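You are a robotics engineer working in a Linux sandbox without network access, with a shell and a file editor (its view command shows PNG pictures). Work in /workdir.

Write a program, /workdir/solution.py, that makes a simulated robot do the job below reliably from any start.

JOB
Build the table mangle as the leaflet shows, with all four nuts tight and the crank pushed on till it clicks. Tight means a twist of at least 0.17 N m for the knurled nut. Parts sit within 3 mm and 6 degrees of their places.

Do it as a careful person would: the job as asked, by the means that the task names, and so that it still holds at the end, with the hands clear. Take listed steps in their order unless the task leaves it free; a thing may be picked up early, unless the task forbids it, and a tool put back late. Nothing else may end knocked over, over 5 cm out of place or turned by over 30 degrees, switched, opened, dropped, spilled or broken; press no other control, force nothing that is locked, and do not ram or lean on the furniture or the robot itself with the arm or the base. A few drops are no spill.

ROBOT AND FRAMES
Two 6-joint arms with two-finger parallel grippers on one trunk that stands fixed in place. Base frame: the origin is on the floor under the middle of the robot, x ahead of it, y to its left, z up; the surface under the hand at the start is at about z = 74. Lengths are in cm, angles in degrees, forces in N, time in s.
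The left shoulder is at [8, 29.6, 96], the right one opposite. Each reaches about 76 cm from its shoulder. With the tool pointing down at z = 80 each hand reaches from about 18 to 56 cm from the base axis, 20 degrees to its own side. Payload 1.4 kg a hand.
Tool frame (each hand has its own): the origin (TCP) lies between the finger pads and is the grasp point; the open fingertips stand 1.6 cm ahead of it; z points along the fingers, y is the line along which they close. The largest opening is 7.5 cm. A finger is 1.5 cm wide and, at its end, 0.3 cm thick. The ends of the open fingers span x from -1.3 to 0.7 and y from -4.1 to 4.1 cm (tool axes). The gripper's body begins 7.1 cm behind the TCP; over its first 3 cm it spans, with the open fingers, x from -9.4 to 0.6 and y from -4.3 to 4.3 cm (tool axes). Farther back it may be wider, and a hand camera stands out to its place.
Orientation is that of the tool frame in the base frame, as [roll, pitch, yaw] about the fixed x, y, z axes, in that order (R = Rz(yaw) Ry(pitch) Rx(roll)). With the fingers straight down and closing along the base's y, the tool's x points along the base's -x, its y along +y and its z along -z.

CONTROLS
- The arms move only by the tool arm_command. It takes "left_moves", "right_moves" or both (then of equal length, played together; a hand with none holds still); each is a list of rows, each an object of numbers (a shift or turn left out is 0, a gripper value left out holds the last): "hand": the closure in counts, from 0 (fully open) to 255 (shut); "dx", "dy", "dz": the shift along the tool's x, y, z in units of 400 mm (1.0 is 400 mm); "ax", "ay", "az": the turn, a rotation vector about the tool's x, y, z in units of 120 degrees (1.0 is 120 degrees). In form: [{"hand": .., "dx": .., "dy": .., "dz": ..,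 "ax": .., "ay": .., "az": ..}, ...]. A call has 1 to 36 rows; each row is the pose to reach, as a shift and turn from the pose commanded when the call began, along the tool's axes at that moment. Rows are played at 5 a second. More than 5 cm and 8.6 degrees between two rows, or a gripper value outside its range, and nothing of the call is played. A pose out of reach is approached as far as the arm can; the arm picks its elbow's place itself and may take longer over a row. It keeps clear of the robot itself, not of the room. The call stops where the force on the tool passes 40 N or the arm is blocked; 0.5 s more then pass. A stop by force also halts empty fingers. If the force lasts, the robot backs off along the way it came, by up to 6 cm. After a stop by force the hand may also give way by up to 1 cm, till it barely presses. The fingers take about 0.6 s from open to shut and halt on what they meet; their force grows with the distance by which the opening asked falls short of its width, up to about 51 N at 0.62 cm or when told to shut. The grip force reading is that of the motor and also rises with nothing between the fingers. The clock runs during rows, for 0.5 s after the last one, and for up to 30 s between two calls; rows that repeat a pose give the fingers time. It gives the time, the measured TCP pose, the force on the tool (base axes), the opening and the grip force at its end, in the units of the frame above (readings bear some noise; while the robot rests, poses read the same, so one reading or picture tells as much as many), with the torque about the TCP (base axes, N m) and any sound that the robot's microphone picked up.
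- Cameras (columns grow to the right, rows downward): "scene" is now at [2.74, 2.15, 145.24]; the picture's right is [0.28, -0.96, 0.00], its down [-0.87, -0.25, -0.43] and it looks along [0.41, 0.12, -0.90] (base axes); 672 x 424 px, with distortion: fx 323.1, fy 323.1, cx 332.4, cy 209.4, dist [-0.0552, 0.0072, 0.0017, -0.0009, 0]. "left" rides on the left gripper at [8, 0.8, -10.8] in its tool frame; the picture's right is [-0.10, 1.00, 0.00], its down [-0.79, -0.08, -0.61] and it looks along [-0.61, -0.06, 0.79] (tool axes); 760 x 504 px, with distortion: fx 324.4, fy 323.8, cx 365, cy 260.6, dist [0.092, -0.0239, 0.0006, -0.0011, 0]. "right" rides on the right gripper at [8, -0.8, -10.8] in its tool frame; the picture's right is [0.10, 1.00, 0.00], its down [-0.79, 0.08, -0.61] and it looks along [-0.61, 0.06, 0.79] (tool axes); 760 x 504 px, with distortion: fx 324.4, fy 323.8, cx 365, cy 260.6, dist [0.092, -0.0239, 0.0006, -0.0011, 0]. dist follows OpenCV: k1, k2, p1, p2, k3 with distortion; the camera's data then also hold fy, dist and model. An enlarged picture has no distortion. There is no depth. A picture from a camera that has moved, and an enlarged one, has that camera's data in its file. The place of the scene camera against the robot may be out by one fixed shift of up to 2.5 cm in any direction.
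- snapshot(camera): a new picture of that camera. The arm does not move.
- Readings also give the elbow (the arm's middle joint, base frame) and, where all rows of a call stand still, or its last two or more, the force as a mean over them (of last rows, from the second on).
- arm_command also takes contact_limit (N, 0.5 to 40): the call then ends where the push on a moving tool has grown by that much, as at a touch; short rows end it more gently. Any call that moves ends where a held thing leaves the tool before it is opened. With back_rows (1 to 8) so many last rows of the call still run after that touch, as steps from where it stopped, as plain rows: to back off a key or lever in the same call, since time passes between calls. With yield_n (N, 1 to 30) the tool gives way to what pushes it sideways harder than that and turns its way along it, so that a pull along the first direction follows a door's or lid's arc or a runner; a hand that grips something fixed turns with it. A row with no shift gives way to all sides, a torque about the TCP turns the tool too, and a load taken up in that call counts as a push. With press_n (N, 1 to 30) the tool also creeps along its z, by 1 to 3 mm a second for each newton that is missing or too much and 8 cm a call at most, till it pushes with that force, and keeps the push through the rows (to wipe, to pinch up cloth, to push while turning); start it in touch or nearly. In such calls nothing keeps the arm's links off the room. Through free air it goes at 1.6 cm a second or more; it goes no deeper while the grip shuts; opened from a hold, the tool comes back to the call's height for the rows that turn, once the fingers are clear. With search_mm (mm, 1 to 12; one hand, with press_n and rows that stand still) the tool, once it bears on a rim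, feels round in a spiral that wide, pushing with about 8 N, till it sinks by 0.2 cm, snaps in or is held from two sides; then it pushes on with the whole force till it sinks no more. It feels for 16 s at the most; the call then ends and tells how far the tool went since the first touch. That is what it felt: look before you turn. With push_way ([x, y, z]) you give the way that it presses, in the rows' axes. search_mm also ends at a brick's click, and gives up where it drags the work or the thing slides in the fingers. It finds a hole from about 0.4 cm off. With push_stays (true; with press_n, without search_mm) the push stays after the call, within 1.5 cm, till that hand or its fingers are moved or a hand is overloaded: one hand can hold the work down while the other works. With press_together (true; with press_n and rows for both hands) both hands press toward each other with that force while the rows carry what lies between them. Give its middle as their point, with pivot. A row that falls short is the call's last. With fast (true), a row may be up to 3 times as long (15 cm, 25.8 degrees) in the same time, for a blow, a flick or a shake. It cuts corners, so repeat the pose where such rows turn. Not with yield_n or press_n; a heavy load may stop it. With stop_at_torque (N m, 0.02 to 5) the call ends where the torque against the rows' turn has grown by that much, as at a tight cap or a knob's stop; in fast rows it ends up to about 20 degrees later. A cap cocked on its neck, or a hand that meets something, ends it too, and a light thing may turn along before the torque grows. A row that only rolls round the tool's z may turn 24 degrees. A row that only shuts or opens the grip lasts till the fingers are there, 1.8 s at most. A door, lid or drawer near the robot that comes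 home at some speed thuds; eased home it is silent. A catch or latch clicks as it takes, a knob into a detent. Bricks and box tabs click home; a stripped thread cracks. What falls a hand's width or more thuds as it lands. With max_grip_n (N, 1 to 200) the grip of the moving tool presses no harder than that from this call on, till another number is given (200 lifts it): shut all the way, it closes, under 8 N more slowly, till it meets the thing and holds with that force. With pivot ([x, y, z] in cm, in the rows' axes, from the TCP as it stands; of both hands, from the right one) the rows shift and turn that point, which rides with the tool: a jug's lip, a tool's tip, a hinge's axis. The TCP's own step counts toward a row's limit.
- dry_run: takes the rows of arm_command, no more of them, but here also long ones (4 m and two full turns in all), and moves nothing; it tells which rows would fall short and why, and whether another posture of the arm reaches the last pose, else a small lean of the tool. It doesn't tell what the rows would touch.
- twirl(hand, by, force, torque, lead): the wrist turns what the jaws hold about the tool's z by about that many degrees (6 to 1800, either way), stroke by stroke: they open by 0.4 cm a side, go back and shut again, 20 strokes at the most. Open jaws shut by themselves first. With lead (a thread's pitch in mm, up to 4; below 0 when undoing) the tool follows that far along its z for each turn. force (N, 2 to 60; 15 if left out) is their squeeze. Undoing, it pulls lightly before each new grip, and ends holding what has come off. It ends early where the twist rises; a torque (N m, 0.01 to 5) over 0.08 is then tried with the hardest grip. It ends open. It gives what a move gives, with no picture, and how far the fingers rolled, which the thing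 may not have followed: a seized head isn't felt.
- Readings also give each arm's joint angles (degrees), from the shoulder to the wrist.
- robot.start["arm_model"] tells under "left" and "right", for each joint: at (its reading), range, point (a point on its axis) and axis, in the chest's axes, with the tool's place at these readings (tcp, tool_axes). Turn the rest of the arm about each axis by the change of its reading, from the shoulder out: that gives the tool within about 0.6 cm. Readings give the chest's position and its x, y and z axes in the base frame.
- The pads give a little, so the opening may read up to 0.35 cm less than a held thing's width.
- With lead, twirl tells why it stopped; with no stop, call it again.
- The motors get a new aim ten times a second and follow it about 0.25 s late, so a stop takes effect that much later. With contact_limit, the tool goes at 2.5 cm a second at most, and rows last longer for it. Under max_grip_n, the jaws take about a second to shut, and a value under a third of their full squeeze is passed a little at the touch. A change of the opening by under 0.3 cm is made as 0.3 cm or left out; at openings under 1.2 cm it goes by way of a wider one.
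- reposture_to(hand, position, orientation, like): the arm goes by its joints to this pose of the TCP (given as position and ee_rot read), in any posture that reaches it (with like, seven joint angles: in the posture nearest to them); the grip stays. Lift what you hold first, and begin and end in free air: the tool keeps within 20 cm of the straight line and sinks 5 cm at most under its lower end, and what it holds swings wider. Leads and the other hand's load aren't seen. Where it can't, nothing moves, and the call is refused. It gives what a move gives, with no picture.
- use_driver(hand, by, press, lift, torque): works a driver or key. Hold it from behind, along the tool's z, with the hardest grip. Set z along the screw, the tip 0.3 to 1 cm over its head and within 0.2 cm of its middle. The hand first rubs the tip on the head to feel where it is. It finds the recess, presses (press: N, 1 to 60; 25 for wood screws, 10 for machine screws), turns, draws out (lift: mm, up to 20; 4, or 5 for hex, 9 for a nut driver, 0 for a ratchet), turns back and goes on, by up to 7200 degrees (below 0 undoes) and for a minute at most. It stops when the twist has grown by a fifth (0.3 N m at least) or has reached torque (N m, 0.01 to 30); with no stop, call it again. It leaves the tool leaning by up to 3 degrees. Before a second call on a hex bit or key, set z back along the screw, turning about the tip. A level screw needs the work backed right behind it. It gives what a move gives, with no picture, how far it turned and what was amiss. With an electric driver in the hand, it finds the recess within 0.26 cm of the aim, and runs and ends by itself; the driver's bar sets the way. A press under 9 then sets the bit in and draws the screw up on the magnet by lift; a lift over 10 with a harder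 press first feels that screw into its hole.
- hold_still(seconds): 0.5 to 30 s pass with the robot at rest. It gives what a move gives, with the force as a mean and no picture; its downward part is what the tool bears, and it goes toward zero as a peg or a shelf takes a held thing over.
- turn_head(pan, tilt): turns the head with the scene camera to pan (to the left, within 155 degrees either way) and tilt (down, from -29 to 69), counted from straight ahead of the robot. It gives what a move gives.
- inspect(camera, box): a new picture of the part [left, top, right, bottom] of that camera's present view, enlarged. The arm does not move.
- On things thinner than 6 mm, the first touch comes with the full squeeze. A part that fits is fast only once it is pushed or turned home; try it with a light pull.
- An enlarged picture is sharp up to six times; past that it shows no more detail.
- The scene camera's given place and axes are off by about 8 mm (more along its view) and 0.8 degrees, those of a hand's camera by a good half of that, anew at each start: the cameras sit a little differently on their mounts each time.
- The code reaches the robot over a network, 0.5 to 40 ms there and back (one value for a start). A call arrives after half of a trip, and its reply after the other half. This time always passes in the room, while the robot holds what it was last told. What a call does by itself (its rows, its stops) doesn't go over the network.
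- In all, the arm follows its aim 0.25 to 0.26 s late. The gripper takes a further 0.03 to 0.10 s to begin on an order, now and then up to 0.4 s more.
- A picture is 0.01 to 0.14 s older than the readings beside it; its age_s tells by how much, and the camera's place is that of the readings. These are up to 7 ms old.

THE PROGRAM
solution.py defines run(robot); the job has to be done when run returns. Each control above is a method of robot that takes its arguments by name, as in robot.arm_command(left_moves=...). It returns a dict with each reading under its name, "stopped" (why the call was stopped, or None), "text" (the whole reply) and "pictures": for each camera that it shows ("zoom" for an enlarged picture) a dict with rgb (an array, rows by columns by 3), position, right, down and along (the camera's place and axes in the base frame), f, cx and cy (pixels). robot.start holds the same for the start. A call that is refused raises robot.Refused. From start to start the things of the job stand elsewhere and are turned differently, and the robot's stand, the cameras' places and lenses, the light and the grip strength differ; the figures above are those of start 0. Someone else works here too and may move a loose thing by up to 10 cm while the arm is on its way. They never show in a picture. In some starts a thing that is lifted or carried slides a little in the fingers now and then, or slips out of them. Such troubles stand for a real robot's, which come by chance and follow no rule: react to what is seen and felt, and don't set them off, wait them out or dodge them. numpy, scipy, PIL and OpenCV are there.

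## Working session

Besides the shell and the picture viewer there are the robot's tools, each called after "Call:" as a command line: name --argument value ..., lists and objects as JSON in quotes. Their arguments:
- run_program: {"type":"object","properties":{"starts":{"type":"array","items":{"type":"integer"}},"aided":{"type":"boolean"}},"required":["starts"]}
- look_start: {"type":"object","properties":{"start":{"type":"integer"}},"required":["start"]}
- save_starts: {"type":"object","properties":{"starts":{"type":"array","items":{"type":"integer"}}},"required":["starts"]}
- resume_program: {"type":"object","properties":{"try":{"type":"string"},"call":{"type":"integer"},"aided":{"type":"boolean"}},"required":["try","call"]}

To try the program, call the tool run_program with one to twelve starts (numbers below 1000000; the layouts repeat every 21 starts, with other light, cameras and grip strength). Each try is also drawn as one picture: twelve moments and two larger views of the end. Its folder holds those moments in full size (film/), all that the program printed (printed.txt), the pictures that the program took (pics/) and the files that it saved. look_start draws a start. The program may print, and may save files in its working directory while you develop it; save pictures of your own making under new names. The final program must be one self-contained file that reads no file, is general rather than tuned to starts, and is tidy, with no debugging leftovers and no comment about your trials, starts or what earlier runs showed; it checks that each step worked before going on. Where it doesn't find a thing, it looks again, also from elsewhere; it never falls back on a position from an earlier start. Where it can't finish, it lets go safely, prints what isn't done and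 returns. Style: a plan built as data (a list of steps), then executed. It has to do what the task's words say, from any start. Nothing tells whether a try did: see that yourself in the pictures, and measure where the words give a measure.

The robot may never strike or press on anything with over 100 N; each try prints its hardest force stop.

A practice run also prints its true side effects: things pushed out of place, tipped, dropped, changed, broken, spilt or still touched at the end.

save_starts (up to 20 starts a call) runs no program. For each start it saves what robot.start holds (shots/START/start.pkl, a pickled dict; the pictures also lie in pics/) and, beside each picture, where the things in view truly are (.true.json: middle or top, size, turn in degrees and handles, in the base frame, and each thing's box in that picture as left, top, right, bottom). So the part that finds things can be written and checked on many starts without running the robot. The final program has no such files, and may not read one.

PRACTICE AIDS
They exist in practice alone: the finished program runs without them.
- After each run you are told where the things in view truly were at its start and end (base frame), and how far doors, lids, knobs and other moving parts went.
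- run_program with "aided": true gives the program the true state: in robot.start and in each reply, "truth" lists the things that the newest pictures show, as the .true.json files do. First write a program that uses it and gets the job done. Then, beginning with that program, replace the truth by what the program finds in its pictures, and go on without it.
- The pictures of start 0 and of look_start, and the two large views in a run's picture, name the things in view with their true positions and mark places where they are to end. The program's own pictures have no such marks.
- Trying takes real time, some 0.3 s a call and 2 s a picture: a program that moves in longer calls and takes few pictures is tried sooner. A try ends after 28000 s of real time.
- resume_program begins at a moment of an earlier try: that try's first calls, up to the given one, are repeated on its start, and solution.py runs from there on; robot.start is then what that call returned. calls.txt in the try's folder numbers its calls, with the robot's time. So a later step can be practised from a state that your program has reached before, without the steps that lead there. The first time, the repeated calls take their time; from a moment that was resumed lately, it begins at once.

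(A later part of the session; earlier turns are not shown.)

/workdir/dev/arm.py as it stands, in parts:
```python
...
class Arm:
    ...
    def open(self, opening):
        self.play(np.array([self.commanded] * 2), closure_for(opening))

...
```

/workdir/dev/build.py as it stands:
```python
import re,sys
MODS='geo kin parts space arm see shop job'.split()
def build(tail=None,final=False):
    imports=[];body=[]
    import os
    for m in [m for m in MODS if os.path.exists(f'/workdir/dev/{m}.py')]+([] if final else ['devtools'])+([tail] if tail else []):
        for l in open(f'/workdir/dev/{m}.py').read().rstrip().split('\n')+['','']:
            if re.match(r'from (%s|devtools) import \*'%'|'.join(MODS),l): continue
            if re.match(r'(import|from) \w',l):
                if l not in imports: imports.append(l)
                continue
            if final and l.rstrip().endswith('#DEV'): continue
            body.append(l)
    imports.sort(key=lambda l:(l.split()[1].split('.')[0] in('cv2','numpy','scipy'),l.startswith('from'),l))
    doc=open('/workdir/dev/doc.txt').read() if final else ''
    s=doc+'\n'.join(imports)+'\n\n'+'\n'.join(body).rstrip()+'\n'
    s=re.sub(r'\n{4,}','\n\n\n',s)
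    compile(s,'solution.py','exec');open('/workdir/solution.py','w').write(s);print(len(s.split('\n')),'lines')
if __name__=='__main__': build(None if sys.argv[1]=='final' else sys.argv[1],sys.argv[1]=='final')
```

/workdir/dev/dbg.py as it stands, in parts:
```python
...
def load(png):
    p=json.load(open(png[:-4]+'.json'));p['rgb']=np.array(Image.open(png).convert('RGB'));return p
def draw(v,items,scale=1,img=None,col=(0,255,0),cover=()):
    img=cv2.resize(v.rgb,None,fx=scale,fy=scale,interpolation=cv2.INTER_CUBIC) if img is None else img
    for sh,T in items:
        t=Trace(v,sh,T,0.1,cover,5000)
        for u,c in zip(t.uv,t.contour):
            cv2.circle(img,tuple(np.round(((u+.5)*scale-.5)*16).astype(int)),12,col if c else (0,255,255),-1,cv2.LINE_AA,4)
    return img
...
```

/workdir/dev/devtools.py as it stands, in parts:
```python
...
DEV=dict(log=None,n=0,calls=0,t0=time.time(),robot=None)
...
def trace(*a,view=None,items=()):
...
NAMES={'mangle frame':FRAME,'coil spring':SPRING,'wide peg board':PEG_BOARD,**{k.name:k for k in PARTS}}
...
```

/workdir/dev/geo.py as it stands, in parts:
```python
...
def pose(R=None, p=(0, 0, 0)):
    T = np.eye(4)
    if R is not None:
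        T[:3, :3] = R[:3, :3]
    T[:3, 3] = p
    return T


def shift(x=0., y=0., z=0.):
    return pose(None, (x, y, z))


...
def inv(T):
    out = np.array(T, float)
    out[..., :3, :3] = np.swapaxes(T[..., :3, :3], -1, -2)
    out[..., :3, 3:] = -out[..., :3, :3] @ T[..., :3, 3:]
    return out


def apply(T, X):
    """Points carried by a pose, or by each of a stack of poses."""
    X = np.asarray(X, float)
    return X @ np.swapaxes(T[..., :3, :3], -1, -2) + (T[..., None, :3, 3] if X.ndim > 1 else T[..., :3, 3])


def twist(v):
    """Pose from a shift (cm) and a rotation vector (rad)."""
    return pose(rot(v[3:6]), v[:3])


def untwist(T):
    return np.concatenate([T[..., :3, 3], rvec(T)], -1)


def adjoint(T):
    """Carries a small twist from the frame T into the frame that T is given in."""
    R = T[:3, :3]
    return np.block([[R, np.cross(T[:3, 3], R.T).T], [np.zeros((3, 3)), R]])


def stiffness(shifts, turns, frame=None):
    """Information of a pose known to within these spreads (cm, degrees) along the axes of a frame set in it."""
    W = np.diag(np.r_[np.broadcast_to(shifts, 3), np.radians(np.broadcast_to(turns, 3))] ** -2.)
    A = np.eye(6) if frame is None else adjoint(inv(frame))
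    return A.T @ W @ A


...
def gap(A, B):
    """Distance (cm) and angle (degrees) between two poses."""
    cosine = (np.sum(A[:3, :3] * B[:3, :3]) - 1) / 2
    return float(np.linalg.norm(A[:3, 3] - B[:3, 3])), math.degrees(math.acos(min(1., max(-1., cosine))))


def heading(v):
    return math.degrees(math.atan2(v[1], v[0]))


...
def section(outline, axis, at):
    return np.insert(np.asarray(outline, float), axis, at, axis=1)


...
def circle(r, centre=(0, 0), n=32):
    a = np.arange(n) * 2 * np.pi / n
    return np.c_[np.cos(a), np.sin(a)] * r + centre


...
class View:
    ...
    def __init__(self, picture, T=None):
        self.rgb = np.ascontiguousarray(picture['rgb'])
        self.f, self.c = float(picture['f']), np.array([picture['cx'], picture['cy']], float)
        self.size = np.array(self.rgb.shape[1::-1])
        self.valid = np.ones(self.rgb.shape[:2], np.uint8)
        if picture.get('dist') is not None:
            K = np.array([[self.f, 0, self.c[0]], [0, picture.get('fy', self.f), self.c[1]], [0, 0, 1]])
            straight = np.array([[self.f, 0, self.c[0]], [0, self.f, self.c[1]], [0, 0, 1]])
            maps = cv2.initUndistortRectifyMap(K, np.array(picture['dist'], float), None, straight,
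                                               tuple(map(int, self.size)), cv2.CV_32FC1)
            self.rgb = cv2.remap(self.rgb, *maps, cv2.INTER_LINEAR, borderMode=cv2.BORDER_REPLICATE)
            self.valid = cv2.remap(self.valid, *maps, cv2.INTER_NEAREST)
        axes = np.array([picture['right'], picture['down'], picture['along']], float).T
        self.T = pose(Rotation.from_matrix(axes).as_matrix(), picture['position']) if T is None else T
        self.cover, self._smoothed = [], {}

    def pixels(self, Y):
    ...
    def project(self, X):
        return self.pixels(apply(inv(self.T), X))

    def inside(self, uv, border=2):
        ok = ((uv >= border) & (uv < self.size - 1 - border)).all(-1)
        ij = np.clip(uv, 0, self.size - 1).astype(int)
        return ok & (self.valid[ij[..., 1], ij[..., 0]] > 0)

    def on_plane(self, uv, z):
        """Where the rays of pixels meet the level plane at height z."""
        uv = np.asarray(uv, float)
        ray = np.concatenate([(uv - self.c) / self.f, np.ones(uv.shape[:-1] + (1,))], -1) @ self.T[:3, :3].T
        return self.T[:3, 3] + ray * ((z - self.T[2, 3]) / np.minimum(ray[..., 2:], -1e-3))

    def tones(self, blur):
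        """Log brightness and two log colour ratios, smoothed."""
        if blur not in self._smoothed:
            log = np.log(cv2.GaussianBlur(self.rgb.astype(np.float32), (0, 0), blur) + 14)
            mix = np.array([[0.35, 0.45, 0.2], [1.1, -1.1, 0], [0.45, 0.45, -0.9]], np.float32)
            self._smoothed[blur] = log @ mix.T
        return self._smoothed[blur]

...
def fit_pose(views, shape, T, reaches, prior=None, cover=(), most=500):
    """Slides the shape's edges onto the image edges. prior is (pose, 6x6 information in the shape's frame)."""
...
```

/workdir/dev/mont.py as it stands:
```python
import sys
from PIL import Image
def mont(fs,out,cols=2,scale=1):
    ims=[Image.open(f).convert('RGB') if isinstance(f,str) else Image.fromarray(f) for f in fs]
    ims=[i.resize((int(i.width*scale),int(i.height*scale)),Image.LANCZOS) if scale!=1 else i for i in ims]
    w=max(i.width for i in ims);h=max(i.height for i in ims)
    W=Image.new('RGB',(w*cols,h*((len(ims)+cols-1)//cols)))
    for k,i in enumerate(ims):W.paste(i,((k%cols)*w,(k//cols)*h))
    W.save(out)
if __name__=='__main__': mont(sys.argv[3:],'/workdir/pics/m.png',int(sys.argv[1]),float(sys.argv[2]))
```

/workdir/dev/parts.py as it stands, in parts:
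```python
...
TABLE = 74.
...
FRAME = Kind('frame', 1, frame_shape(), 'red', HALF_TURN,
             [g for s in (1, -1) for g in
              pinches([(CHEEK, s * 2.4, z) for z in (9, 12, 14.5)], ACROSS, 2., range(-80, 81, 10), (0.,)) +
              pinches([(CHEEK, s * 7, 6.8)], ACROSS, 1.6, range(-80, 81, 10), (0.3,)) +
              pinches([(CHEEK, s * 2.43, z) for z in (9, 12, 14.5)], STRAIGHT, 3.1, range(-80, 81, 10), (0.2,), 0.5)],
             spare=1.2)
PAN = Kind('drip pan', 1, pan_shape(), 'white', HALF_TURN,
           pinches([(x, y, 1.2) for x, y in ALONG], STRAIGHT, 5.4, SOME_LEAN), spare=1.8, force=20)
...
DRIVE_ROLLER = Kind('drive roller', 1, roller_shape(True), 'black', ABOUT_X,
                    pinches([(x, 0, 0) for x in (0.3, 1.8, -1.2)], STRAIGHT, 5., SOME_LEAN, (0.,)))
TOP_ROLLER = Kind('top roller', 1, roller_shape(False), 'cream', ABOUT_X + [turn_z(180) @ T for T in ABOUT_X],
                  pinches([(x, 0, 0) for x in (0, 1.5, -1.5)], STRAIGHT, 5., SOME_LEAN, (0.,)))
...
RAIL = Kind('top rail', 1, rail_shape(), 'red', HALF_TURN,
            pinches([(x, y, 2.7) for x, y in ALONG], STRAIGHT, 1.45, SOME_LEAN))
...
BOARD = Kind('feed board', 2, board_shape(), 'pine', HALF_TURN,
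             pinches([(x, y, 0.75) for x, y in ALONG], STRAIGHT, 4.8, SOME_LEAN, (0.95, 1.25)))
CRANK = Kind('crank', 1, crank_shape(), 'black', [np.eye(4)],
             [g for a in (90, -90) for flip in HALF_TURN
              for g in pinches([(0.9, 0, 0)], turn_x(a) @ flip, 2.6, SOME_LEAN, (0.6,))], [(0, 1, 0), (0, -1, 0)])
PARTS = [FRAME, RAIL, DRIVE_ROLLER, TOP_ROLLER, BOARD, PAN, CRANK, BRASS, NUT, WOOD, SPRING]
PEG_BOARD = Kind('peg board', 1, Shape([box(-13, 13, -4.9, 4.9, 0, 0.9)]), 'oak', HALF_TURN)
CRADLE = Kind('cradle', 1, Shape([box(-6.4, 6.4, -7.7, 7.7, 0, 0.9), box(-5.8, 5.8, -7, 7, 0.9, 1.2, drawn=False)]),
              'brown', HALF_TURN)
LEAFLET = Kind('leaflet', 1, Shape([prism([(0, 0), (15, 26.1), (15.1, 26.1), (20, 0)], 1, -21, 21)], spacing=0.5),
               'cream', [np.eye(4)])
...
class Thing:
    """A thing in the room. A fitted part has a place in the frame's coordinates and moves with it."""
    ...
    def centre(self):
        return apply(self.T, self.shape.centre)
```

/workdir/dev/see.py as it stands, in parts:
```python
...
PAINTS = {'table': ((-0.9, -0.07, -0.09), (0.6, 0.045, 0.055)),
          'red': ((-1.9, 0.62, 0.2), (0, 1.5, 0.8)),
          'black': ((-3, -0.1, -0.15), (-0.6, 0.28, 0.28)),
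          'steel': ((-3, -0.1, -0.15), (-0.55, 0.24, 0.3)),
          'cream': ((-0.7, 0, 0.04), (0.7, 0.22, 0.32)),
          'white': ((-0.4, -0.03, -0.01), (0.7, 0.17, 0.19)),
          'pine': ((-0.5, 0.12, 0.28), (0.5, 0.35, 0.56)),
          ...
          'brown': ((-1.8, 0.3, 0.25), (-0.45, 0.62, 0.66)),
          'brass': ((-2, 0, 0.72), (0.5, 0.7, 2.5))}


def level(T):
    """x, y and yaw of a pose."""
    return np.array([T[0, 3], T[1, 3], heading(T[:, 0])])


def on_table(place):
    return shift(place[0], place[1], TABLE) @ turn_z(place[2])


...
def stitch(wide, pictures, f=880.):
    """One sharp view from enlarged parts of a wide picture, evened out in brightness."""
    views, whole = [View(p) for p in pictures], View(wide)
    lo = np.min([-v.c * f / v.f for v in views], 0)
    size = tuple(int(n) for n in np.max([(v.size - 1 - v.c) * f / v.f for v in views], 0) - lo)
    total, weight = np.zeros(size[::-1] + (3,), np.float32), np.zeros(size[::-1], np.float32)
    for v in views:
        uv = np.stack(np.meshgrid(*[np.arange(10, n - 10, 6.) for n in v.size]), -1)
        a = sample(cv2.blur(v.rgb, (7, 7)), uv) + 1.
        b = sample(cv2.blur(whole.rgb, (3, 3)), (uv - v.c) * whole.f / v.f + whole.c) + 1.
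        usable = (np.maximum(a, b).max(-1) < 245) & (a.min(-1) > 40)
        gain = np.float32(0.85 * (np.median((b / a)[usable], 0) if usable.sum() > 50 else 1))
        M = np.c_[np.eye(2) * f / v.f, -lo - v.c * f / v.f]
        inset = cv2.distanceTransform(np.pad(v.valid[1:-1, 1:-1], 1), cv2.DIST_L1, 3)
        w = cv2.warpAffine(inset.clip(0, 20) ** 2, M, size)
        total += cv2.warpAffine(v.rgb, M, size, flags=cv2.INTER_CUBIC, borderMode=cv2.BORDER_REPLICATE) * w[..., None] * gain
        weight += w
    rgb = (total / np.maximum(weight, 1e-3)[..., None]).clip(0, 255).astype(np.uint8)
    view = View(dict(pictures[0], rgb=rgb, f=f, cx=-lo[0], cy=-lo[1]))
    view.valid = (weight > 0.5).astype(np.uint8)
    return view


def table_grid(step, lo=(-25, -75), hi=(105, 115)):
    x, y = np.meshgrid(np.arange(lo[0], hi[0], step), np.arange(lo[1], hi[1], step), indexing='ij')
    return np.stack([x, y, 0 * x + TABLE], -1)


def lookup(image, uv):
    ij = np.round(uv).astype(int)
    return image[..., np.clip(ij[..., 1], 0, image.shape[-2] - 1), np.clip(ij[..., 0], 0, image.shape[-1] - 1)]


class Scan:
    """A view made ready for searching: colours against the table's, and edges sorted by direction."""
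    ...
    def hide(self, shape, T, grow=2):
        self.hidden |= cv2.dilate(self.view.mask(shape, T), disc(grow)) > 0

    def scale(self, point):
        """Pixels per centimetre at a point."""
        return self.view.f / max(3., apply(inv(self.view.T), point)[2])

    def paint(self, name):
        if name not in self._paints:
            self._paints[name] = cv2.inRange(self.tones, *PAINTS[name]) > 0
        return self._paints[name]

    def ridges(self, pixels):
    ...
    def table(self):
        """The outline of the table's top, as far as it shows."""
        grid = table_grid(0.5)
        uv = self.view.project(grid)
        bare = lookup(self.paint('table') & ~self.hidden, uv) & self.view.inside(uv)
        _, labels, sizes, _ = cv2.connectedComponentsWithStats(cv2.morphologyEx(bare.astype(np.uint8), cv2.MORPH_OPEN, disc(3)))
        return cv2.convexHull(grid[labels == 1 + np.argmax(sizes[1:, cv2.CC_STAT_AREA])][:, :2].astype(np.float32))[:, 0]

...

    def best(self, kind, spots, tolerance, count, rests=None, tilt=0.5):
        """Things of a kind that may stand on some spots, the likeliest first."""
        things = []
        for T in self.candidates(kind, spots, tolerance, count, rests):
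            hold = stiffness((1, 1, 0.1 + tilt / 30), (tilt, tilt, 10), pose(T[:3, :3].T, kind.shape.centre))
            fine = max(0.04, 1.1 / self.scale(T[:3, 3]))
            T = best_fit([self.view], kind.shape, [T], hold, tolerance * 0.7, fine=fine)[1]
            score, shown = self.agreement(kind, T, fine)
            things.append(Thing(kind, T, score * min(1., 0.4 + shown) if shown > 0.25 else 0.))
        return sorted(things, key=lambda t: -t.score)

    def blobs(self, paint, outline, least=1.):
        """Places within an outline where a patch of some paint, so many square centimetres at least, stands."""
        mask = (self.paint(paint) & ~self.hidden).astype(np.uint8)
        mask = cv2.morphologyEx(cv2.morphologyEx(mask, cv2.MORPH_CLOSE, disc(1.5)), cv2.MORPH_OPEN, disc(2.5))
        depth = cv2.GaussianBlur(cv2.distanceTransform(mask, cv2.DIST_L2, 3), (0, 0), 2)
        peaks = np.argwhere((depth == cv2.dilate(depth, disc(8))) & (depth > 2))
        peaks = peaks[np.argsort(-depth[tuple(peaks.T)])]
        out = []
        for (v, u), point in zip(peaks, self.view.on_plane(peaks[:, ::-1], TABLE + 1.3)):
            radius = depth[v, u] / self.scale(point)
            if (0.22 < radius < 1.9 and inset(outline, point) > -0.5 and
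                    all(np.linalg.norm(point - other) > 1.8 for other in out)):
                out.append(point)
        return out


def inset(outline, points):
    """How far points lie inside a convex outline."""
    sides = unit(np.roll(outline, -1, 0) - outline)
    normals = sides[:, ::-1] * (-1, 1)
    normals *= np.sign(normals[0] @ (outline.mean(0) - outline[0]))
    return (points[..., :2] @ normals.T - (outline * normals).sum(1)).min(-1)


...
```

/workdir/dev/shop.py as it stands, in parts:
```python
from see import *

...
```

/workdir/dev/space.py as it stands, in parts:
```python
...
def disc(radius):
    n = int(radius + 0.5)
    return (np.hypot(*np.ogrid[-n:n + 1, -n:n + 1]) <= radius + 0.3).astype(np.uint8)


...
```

View /workdir/pics/m.png

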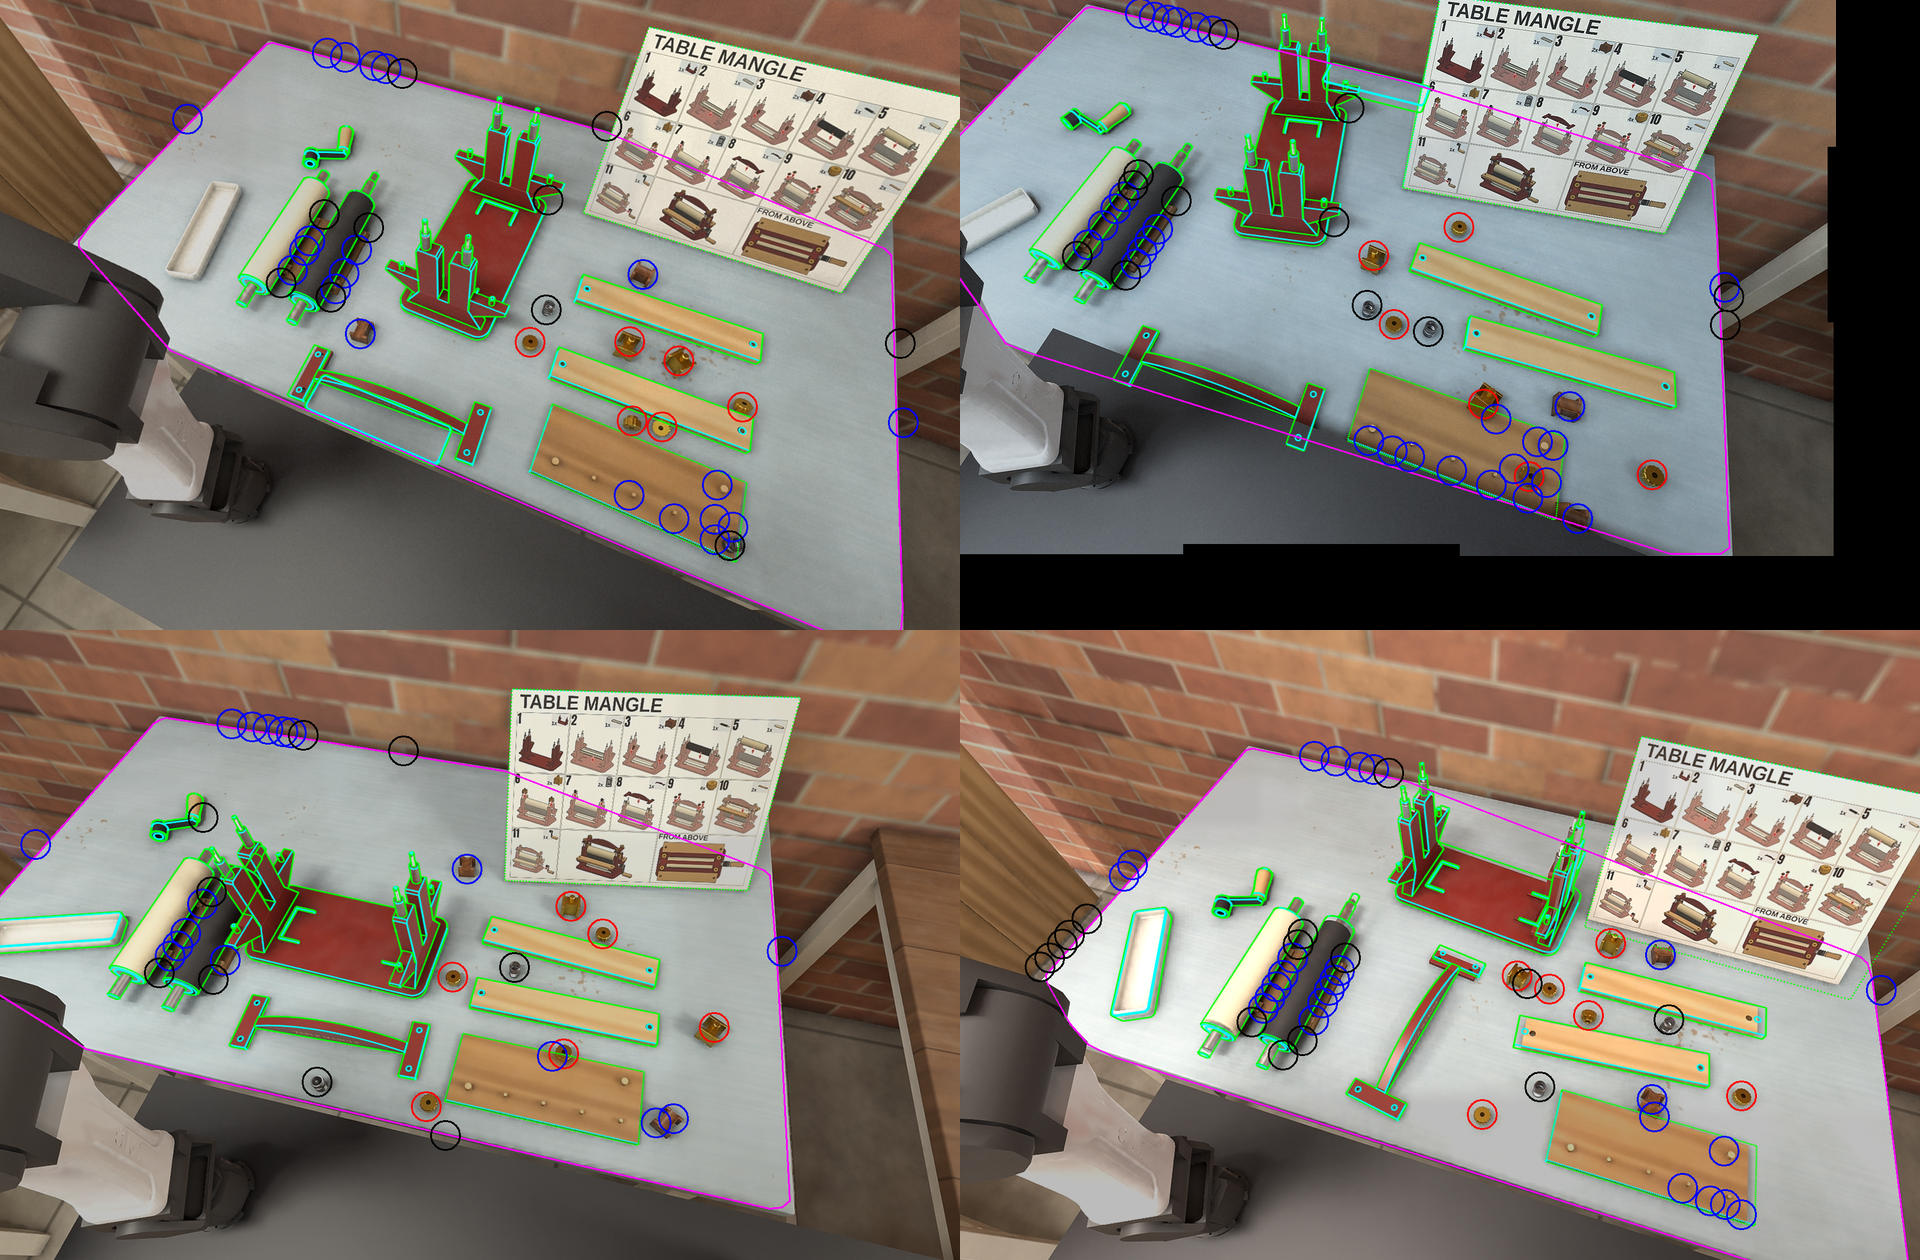

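```bash
cd /workdir/dev; python3 - <<'EOF'
s=open('see.py').read()
s=s.replace("'white': ((-0.4, -0.03, -0.01), (0.7, 0.17, 0.19))","'white': ((-0.5, 0.02, 0.03), (0.7, 0.17, 0.19))")
s=s.replace('''            self._paints[name] = cv2.inRange(self.tones, *PAINTS[name]) > 0
        return self._paints[name]
''','''            self._paints[name] = (cv2.inRange(self.tones, *PAINTS[name]) > 0) | (self.view.glare & (name in PALE))
        return self._paints[name]

    def keep_to(self, outline):
        """Hides what lies beyond an outline on the table."""
        size = self.view.size
        uv = np.stack(np.meshgrid(np.arange(0, size[0], 4.), np.arange(0, size[1], 4.)), -1)
        beyond = inset(outline, self.view.on_plane(uv + 1.5, TABLE)) < 0.4
        self.hidden |= beyond.repeat(4, 0).repeat(4, 1)[:size[1], :size[0]]
''')
s=s.replace("(0.5, 0.7, 2.5))}\n","(0.5, 0.7, 2.5))}\nPALE = ('table', 'white', 'cream')\n")
s=s.replace('''    total, weight = np.zeros(size[::-1] + (3,), np.float32), np.zeros(size[::-1], np.float32)
''','''    total, weight = np.zeros(size[::-1] + (3,), np.float32), np.zeros(size[::-1], np.float32)
    glare = np.zeros(size[::-1], bool)
''').replace('''        weight += w
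''','''        weight += w
        glare |= cv2.warpAffine(v.glare.astype(np.uint8), M, size) > 0
''').replace("view.valid = (weight > 0.5).astype(np.uint8)","view.valid, view.glare = (weight > 0.5).astype(np.uint8), glare")
s=s.replace('''    def best(self, kind, spots, tolerance, count, rests=None, tilt=0.5):''','''    def best(self, kind, spots, tolerance, count, rests=None, height=0.1, tilt=0.5):''')
s=s.replace("stiffness((1, 1, 0.1 + tilt / 30), (tilt, tilt, 10)","stiffness((1 + height, 1 + height, height), (tilt, tilt, 10)")
a=s.index('    def blobs');b=s.index('def inset')
s=s[:a]+'''    def blobs(self, paint):
        """Places where a patch of some paint stands that may be a small part."""
        mask = self.paint(paint) & ~self.hidden
        if paint != 'brass':
            light = np.ascontiguousarray(self.tones[..., 0])
            width = int(4.5 * self.scale(self.view.on_plane(self.view.size / 2, TABLE)))
            mask &= cv2.morphologyEx(light, cv2.MORPH_BLACKHAT, np.ones((width, width))) > 0.35
        mask = cv2.morphologyEx(cv2.morphologyEx(mask.astype(np.uint8), cv2.MORPH_CLOSE, disc(1.5)), cv2.MORPH_OPEN, disc(2.5))
        depth = cv2.GaussianBlur(cv2.distanceTransform(mask, cv2.DIST_L2, 3), (0, 0), 2)
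        peaks = np.argwhere((depth == cv2.dilate(depth, disc(8))) & (depth > 2))
        peaks = peaks[np.argsort(-depth[tuple(peaks.T)])]
        out = []
        for (v, u), point in zip(peaks, self.view.on_plane(peaks[:, ::-1], TABLE + 1.3)):
            if 0.22 < depth[v, u] / self.scale(point) < 2 and all(np.linalg.norm(point - other) > 1.9 for other in out):
                out.append(point)
        return out[:14]


def true_level(view, things):
    """The pose of a camera, corrected in height and tilt so that some things lie flat on the table."""
    eye = shift(*view.T[:3, 3])
    information, pull = stiffness((0.01, 0.01, 2), (1, 1, 0.01)), np.zeros(6)
    for thing in things:
        T, known = fit_pose([view], thing.shape, thing.T, (0.5, 0.3, 0.2), (thing.T, stiffness(3, 5)), most=900)
        rest = min((on_table(level(T @ inv(R))) @ R for R in thing.kind.rests), key=lambda U: gap(U, T)[1])
        upright = adjoint(pose(rest))[2:5]
        weight = np.linalg.inv(upright @ np.linalg.inv(known) @ upright.T + np.diag([0.08, 0.004, 0.004]) ** 2)
        J = upright @ adjoint(inv(T) @ eye)
        information, pull = information + J.T @ weight @ J, pull + J.T @ weight @ upright @ untwist(inv(T) @ rest)
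    return eye @ twist(np.linalg.solve(information, pull)) @ inv(eye) @ view.T


'''+s[b:]
open('see.py','w').write(s)
s=open('geo.py').read()
s=s.replace("        self.cover, self._smoothed = [], {}\n","        self.cover, self._smoothed, self.glare = [], {}, cv2.blur(self.rgb, (5, 5))[..., :2].min(2) > 248\n")
open('geo.py','w').write(s)
EOF
cat > find.py <<'EOF'
from see import *

# ---------------------------------------------------------------- what is where

TABLE_MIDDLE = table_grid(1, (30, -20), (62, 65)).reshape(-1, 3)
ON_CRADLE = 0.9


class Stock:
    """The things that have been found, and the table that they lie on."""

    def __init__(self):
        self.things, self.outline = [], None
        self.grid = table_grid(1.)
        self.seen = np.zeros(self.grid.shape[:2], bool)

    def of_kind(self, *kinds):
        return [t for t in self.things if t.kind in kinds]

    def missing(self, kinds=PARTS):
        return [kind for kind in kinds if len(self.of_kind(kind)) < kind.count]

    @property
    def frame(self):
        return self.of_kind(FRAME)[0]

    def set_frame(self, T):
        self.frame.T = T
        for thing in self.things:
            if thing.place is not None:
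                thing.T = T @ thing.place

    def carry(self, T):
        """Moves the whole map."""
        for thing in self.things:
            thing.T = T @ thing.T
        self.outline = apply(T, section(self.outline, 2, TABLE))[:, :2]

    def cover(self, thing):
        """The things that may hide parts of a thing."""
        return [(t.shape, t.T, 0.05) for t in self.things
                if t is not thing and np.linalg.norm(t.centre - thing.centre) < t.shape.radius + thing.shape.radius + 12]

    def ground(self, points):
        """Points set down on the table, or on the flat things that lie there."""
        out = np.array(points, float)
        out[..., 2] = TABLE
        for thing in self.of_kind(PEG_BOARD, BOARD, CRADLE, FRAME):
            if thing.place is None:
                corners = thing.shape.solids[0].corners
                over = (np.abs(apply(inv(thing.T), out)[..., :2]) < corners.max(0)[:2]).all(-1)
                out[..., 2] = np.where(over, np.maximum(out[..., 2], thing.T[2, 3] + corners[:, 2].max()), out[..., 2])
        return out

    def screen(self, scan, *without):
        """Hides the known things in a scan, but for the flat ones that others may lie on."""
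        for thing in self.things:
            if thing not in without and (thing.kind not in (BOARD, PEG_BOARD) or thing.place is not None):
                scan.hide(thing.shape, thing.T, 0.25 * scan.scale(thing.centre))

    def find_large(self, scan, kind, height=0.1):
        """Adds the missing things of one kind that a scan shows."""
        step = 1.4 if kind is LEAFLET else 0.7
        spots = table_grid(step).reshape(-1, 3)
        spots = spots[inset(self.outline, spots) > -3]
        uv = scan.view.project(spots + (0, 0, 1 if kind is FRAME else kind.shape.centre[2]))
        reach = 3 * scan.scale(scan.view.on_plane(scan.view.size / 2, TABLE)) if kind in (CRANK, RAIL) else 3
        painted = cv2.morphologyEx((scan.paint(kind.paint) & ~scan.hidden).astype(np.uint8), cv2.MORPH_OPEN, disc(2.5))
        spots = spots[(lookup(cv2.dilate(painted, np.ones((int(2 * reach),) * 2)), uv) > 0) & scan.view.inside(uv, -100)]
        if kind in (DRIVE_ROLLER, TOP_ROLLER):
            spots = spots + (0, 0, ON_CRADLE)
        found = scan.best(kind, spots, 0.7 * step, 4 + 2 * kind.count, height=height) if len(spots) else []
        trace('large', kind.name, *[t.score for t in found[:4]])  #DEV
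        for thing in found:
            apart = all(np.linalg.norm(thing.centre - t.centre) > 4 for t in self.things if t.kind is not CRADLE)
            if kind in self.missing([kind]) and thing.score > 0.3 and apart:
                self.things.append(thing)
                if kind not in (BOARD, PEG_BOARD):
                    scan.hide(thing.shape, thing.T, 0.25 * scan.scale(thing.centre))
                if kind is TOP_ROLLER and self.of_kind(DRIVE_ROLLER) and self.missing([CRADLE]):
                    middle = (thing.T[:3, 3] + self.of_kind(DRIVE_ROLLER)[0].T[:3, 3]) / 2
                    self.things.append(Thing(CRADLE, on_table([middle[0], middle[1], heading(thing.T[:, 0])])))
                    scan.hide(CRADLE.shape, self.things[-1].T, 0.8 * scan.scale(middle))

    def identify(self, scan, paint, point, spread, count=2):
        """The small part of some paint that fits best near a point."""
        steps = np.arange(-spread, spread + 0.01, 0.2)
        spots = self.ground(point + np.array([(a, b, 0) for a in steps for b in steps]))
        edge = np.ptp(self.ground(point + section(circle(1.8 + spread / 2, n=12), 2, 0))[:, 2]) > 0.1
        found = [thing for kind in PARTS if kind.small and kind.paint == paint
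                 for thing in scan.best(kind, spots, 0.2, count, height=0.5 if edge else 0.12, tilt=15 if edge else 2)]
        return max(found, key=lambda t: t.score, default=None)

    def find_small(self, scan, enlarge=None):
        """Adds the missing small parts that a scan shows; enlarge gives a closer scan of a place."""
        found = []
        for paint in sorted({kind.paint for kind in self.missing() if kind.small}):
            for point in scan.blobs(paint):
                thing = self.identify(scan, paint, point, 1.)
                if thing and thing.score > 0.15 and enlarge:
                    thing = self.identify(enlarge(thing.centre), paint, thing.centre, 0.6, 3)
                found += [thing] if thing else []
        found.sort(key=lambda t: -t.score)
        trace('small', *['%s %.2f' % (t.kind.name[:3], t.score) for t in found])  #DEV
        for thing in found:
            apart = all(np.linalg.norm(thing.centre - t.centre) > 1.7 for t in self.things if t.kind.small)
            if self.missing([thing.kind]) and thing.score > 0.3 and apart:
                self.things.append(thing)
EOF
sed -i 's/^from see import \*/from find import */' shop.py; sed -i "s/arm see shop job/arm see find shop job/" build.py
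cat > s5.py <<'EOF'
from dbg import *
from devtools import *
import sys,find
find.trace=lambda *a:print('   ',*['%.2f'%x if isinstance(x,float) else x for x in a]) if a[0]=='small' else 0
def survey(d): return stitch(load(sorted(glob.glob(d+'/pics/*_scene.png'))[1]),[load(p) for p in sorted(glob.glob(d+'/pics/*_zoom.png'))[:9]])
ims=[]
for s in map(int,sys.argv[1:]):
    t0=time.time();v=survey('../runs/013_start%d'%s);S=Stock()
    sc=Scan(v,TABLE_MIDDLE);S.outline=sc.table()
    for k in (FRAME,LEAFLET,BOARD,PEG_BOARD,RAIL): S.find_large(sc,k,1.5)
    for i in range(2):
        C=true_level(v,S.things)@inv(v.T);S.carry(C);v.T=C@v.T
    S.things=[];sc=Scan(v,TABLE_MIDDLE);S.outline=sc.table()
    for k in (FRAME,LEAFLET): S.find_large(sc,k)
    sc.keep_to(S.outline)
    for k in [RAIL,DRIVE_ROLLER,TOP_ROLLER,BOARD,PEG_BOARD,PAN,CRANK]: S.find_large(sc,k)
    t1=time.time();print(s,*['%s %.2f'%(t.kind.name[:4],t.score) for t in S.things]);S.find_small(sc)
    Tr=pickle.load(open('../runs/013_start%d/truth.pkl'%s,'rb'))[0];d=np.array(Tr[0]['centre'])-S.frame.centre;d[2]=0;E=[];P=[]
    for t in Tr:
        c=S.of_kind(NAMES[t['name']]);e=min([t['centre']-x.centre-d for x in c]+[np.ones(3)*99],key=np.linalg.norm);E.append(e);P.append(t['centre'])
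    E=np.array(E);P=np.array(P)-Tr[0]['centre'];ok=np.linalg.norm(E,axis=1)<1.5;R=np.c_[-P[:,1],P[:,0],0*P[:,0]];E-=R*(E[ok]*R[ok]).sum()/(R[ok]**2).sum()
    print('    err',*['%.1f'%np.linalg.norm(e) for e in E],'missing',[k.name for k in S.missing()],'%.0fs %.0fs'%(t1-t0,time.time()-t1))
    img=draw(v,[(t.shape,t.T) for t in S.things]);ims.append(img[250:1200,250:1850])
mont(ims,'/tmp/m%s.png'%sys.argv[1],2,.6)
EOF
export OMP_NUM_THREADS=1 OPENBLAS_NUM_THREADS=1; (python3 s5.py 21 22 23 24 25 > /tmp/a.txt 2>&1 &  python3 s5.py 26 27 28 29 30 > /tmp/b.txt 2>&1; wait); cat /tmp/a.txt /tmp/b.txt
```

```text
21 fram 0.66 leaf 0.88 top  0.74 driv 0.65 top  0.51 crad 0.00 feed 0.79 feed 0.76 peg  0.77 cran 0.61
    small woo 0.74 knu 0.73 knu 0.70 knu 0.63 woo 0.61 spr 0.59 bra 0.57 bra 0.56 spr 0.49 knu 0.49 woo 0.45 woo 0.37 spr 0.31 spr 0.30 spr 0.20 spr 0.13 woo 0.05
    err 0.0 171.6 0.5 0.4 0.3 0.2 0.3 0.2 0.3 0.2 0.2 0.2 0.4 0.4 0.5 0.2 missing ['drip pan'] 19s 7s
22 fram 0.71 leaf 0.65 top  0.73 driv 0.71 top  0.65 crad 0.00 feed 0.81 feed 0.80 peg  0.81 drip 0.58 cran 0.51
    small knu 0.84 knu 0.82 woo 0.79 knu 0.78 knu 0.76 bra 0.69 spr 0.63 spr 0.63 bra 0.56 woo 0.52 spr 0.33 spr 0.30 spr 0.30 spr 0.25 spr 0.13
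    err 0.0 0.4 0.3 0.4 0.4 0.3 0.3 0.3 0.7 0.4 0.3 0.3 0.4 0.4 0.7 0.7 missing [] 17s 8s
23 fram 0.65 leaf 0.90 top  0.75 driv 0.61 feed 0.82 feed 0.78 peg  0.84
    small knu 0.86 knu 0.83 knu 0.79 knu 0.65 bra 0.65 woo 0.64 bra 0.60 spr 0.44 woo 0.28 woo 0.26 spr 0.26 spr 0.21 woo 0.21 spr 0.19 spr 0.18 woo 0.17 spr 0.14
    err 0.0 171.9 0.5 171.7 20.5 0.4 21.2 0.4 0.2 0.3 0.3 0.3 0.4 0.6 0.5 0.5 missing ['top roller', 'drip pan', 'crank', 'wooden bearing', 'spring'] 17s 7s
24 fram 0.68 leaf 0.90 top  0.73 driv 0.71 top  0.62 crad 0.00 feed 0.83 feed 0.79 peg  0.83 drip 0.67 cran 0.59
    small knu 0.82 knu 0.73 knu 0.72 knu 0.69 woo 0.69 woo 0.66 spr 0.64 bra 0.61 bra 0.50 spr 0.44 spr 0.25 spr 0.25 spr 0.00
    err 0.0 0.3 0.4 0.4 0.3 1.1 0.3 0.4 0.4 0.8 0.3 0.4 0.4 0.4 0.4 0.4 missing [] 20s 7s
25 fram 0.68 leaf 0.91 top  0.74 driv 0.71 top  0.64 crad 0.00 feed 0.86 feed 0.80 peg  0.86 drip 0.56 cran 0.47
    small knu 0.81 knu 0.80 woo 0.72 knu 0.72 bra 0.67 knu 0.67 spr 0.66 bra 0.64 woo 0.62 spr 0.53 spr 0.43 spr 0.25 spr 0.22 woo 0.21 spr 0.11 woo 0.08 spr 0.04
    err 0.0 0.6 0.4 0.4 0.4 0.3 0.3 0.3 0.2 0.2 0.3 0.3 0.4 0.4 0.3 0.3 missing [] 18s 7s
26 fram 0.70 leaf 0.77 top  0.75 driv 0.68 top  0.63 crad 0.00 feed 0.82 feed 0.80 peg  0.82 drip 0.44 cran 0.58
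    small knu 0.88 knu 0.79 knu 0.79 woo 0.67 bra 0.66 knu 0.64 spr 0.63 spr 0.60 bra 0.58 woo 0.37 woo 0.33 spr 0.25 spr 0.22 spr 0.07 spr 0.00
    err 0.0 0.5 0.3 0.4 0.1 0.2 0.4 0.1 0.7 0.2 0.1 0.3 0.3 0.5 0.2 0.4 missing [] 15s 7s
27 fram 0.69 leaf 0.84 top  0.55 driv 0.70 top  0.58 crad 0.00 feed 0.82 feed 0.82 peg  0.73 cran 0.47
    small knu 0.81 knu 0.80 knu 0.78 bra 0.77 knu 0.73 woo 0.64 spr 0.56 spr 0.55 knu 0.47 spr 0.34 spr 0.23 spr 0.23 spr 0.22 woo 0.11 spr 0.11
    err 0.0 171.6 0.4 0.4 13.0 25.5 0.4 0.3 0.3 1.1 0.3 0.3 0.4 0.4 0.4 0.5 missing ['drip pan', 'brass bearing', 'wooden bearing'] 19s 6s
28 fram 0.69 leaf 0.87 top  0.70 driv 0.67 top  0.61 crad 0.00 feed 0.81 feed 0.77 peg  0.71 drip 0.47 cran 0.56
    small knu 0.75 knu 0.70 bra 0.68 bra 0.68 woo 0.66 spr 0.61 woo 0.60 spr 0.57 knu 0.45 knu 0.44 woo 0.32 spr 0.30 spr 0.29 spr 0.28 spr 0.28 spr 0.27 spr 0.25 spr 0.24 spr 0.18 woo 0.17 spr 0.17 spr 0.12 spr 0.08 spr 0.05
    err 0.0 0.5 0.4 0.4 0.3 24.7 0.1 0.2 0.1 0.2 0.2 0.2 0.4 0.3 0.3 0.3 missing ['brass bearing'] 22s 8s
29 fram 0.69 leaf 0.88 top  0.72 driv 0.63 top  0.61 crad 0.00 feed 0.76 feed 0.75 peg  0.76 drip 0.38 cran 0.63
    small knu 0.79 knu 0.79 knu 0.74 woo 0.71 woo 0.68 woo 0.63 knu 0.61 bra 0.61 bra 0.57 spr 0.57 spr 0.56 spr 0.44 spr 0.36 spr 0.25 spr 0.13 spr 0.09
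    err 0.0 0.3 0.3 0.3 0.2 0.1 0.2 0.2 0.1 0.2 0.6 0.1 0.3 0.4 0.4 0.4 missing [] 20s 7s
30 fram 0.71 leaf 0.84 top  0.71 driv 0.68 top  0.58 crad 0.00 feed 0.80 feed 0.77 peg  0.82 drip 0.44 cran 0.60
    small knu 0.73 knu 0.73 woo 0.65 knu 0.65 knu 0.62 bra 0.62 spr 0.61 bra 0.59 spr 0.58 woo 0.46 woo 0.32 spr 0.32 spr 0.29 spr 0.23 spr 0.09 spr 0.07
    err 0.0 0.6 0.5 0.5 0.2 0.4 0.3 0.4 0.4 0.4 0.5 0.4 0.5 0.4 0.4 0.2 missing [] 22s 7s
```

```bash
cd /workdir/dev; sed -i 's/img=draw(v,\[(t.shape,t.T) for t in S.things\]);/img=v.rgb.copy();img[sc.hidden]\/\/=2;img[sc.paint("white")\&~sc.hidden,1]=0;img=draw(v,[(t.shape,t.T) for t in S.things if t.kind.small],img=img);/; s/img\[250:1200,250:1850\]/img[200:1250,150:1850]/' s5.py; export OMP_NUM_THREADS=1 OPENBLAS_NUM_THREADS=1; (python3 s5.py 21 23 > /tmp/a.txt 2>&1 &  python3 s5.py 27 28 > /tmp/b.txt 2>&1; wait); rm ../pics/m.png; python3 mont.py 1 0.9 /tmp/m21.png /tmp/m27.png
```

```text
(no output)
```

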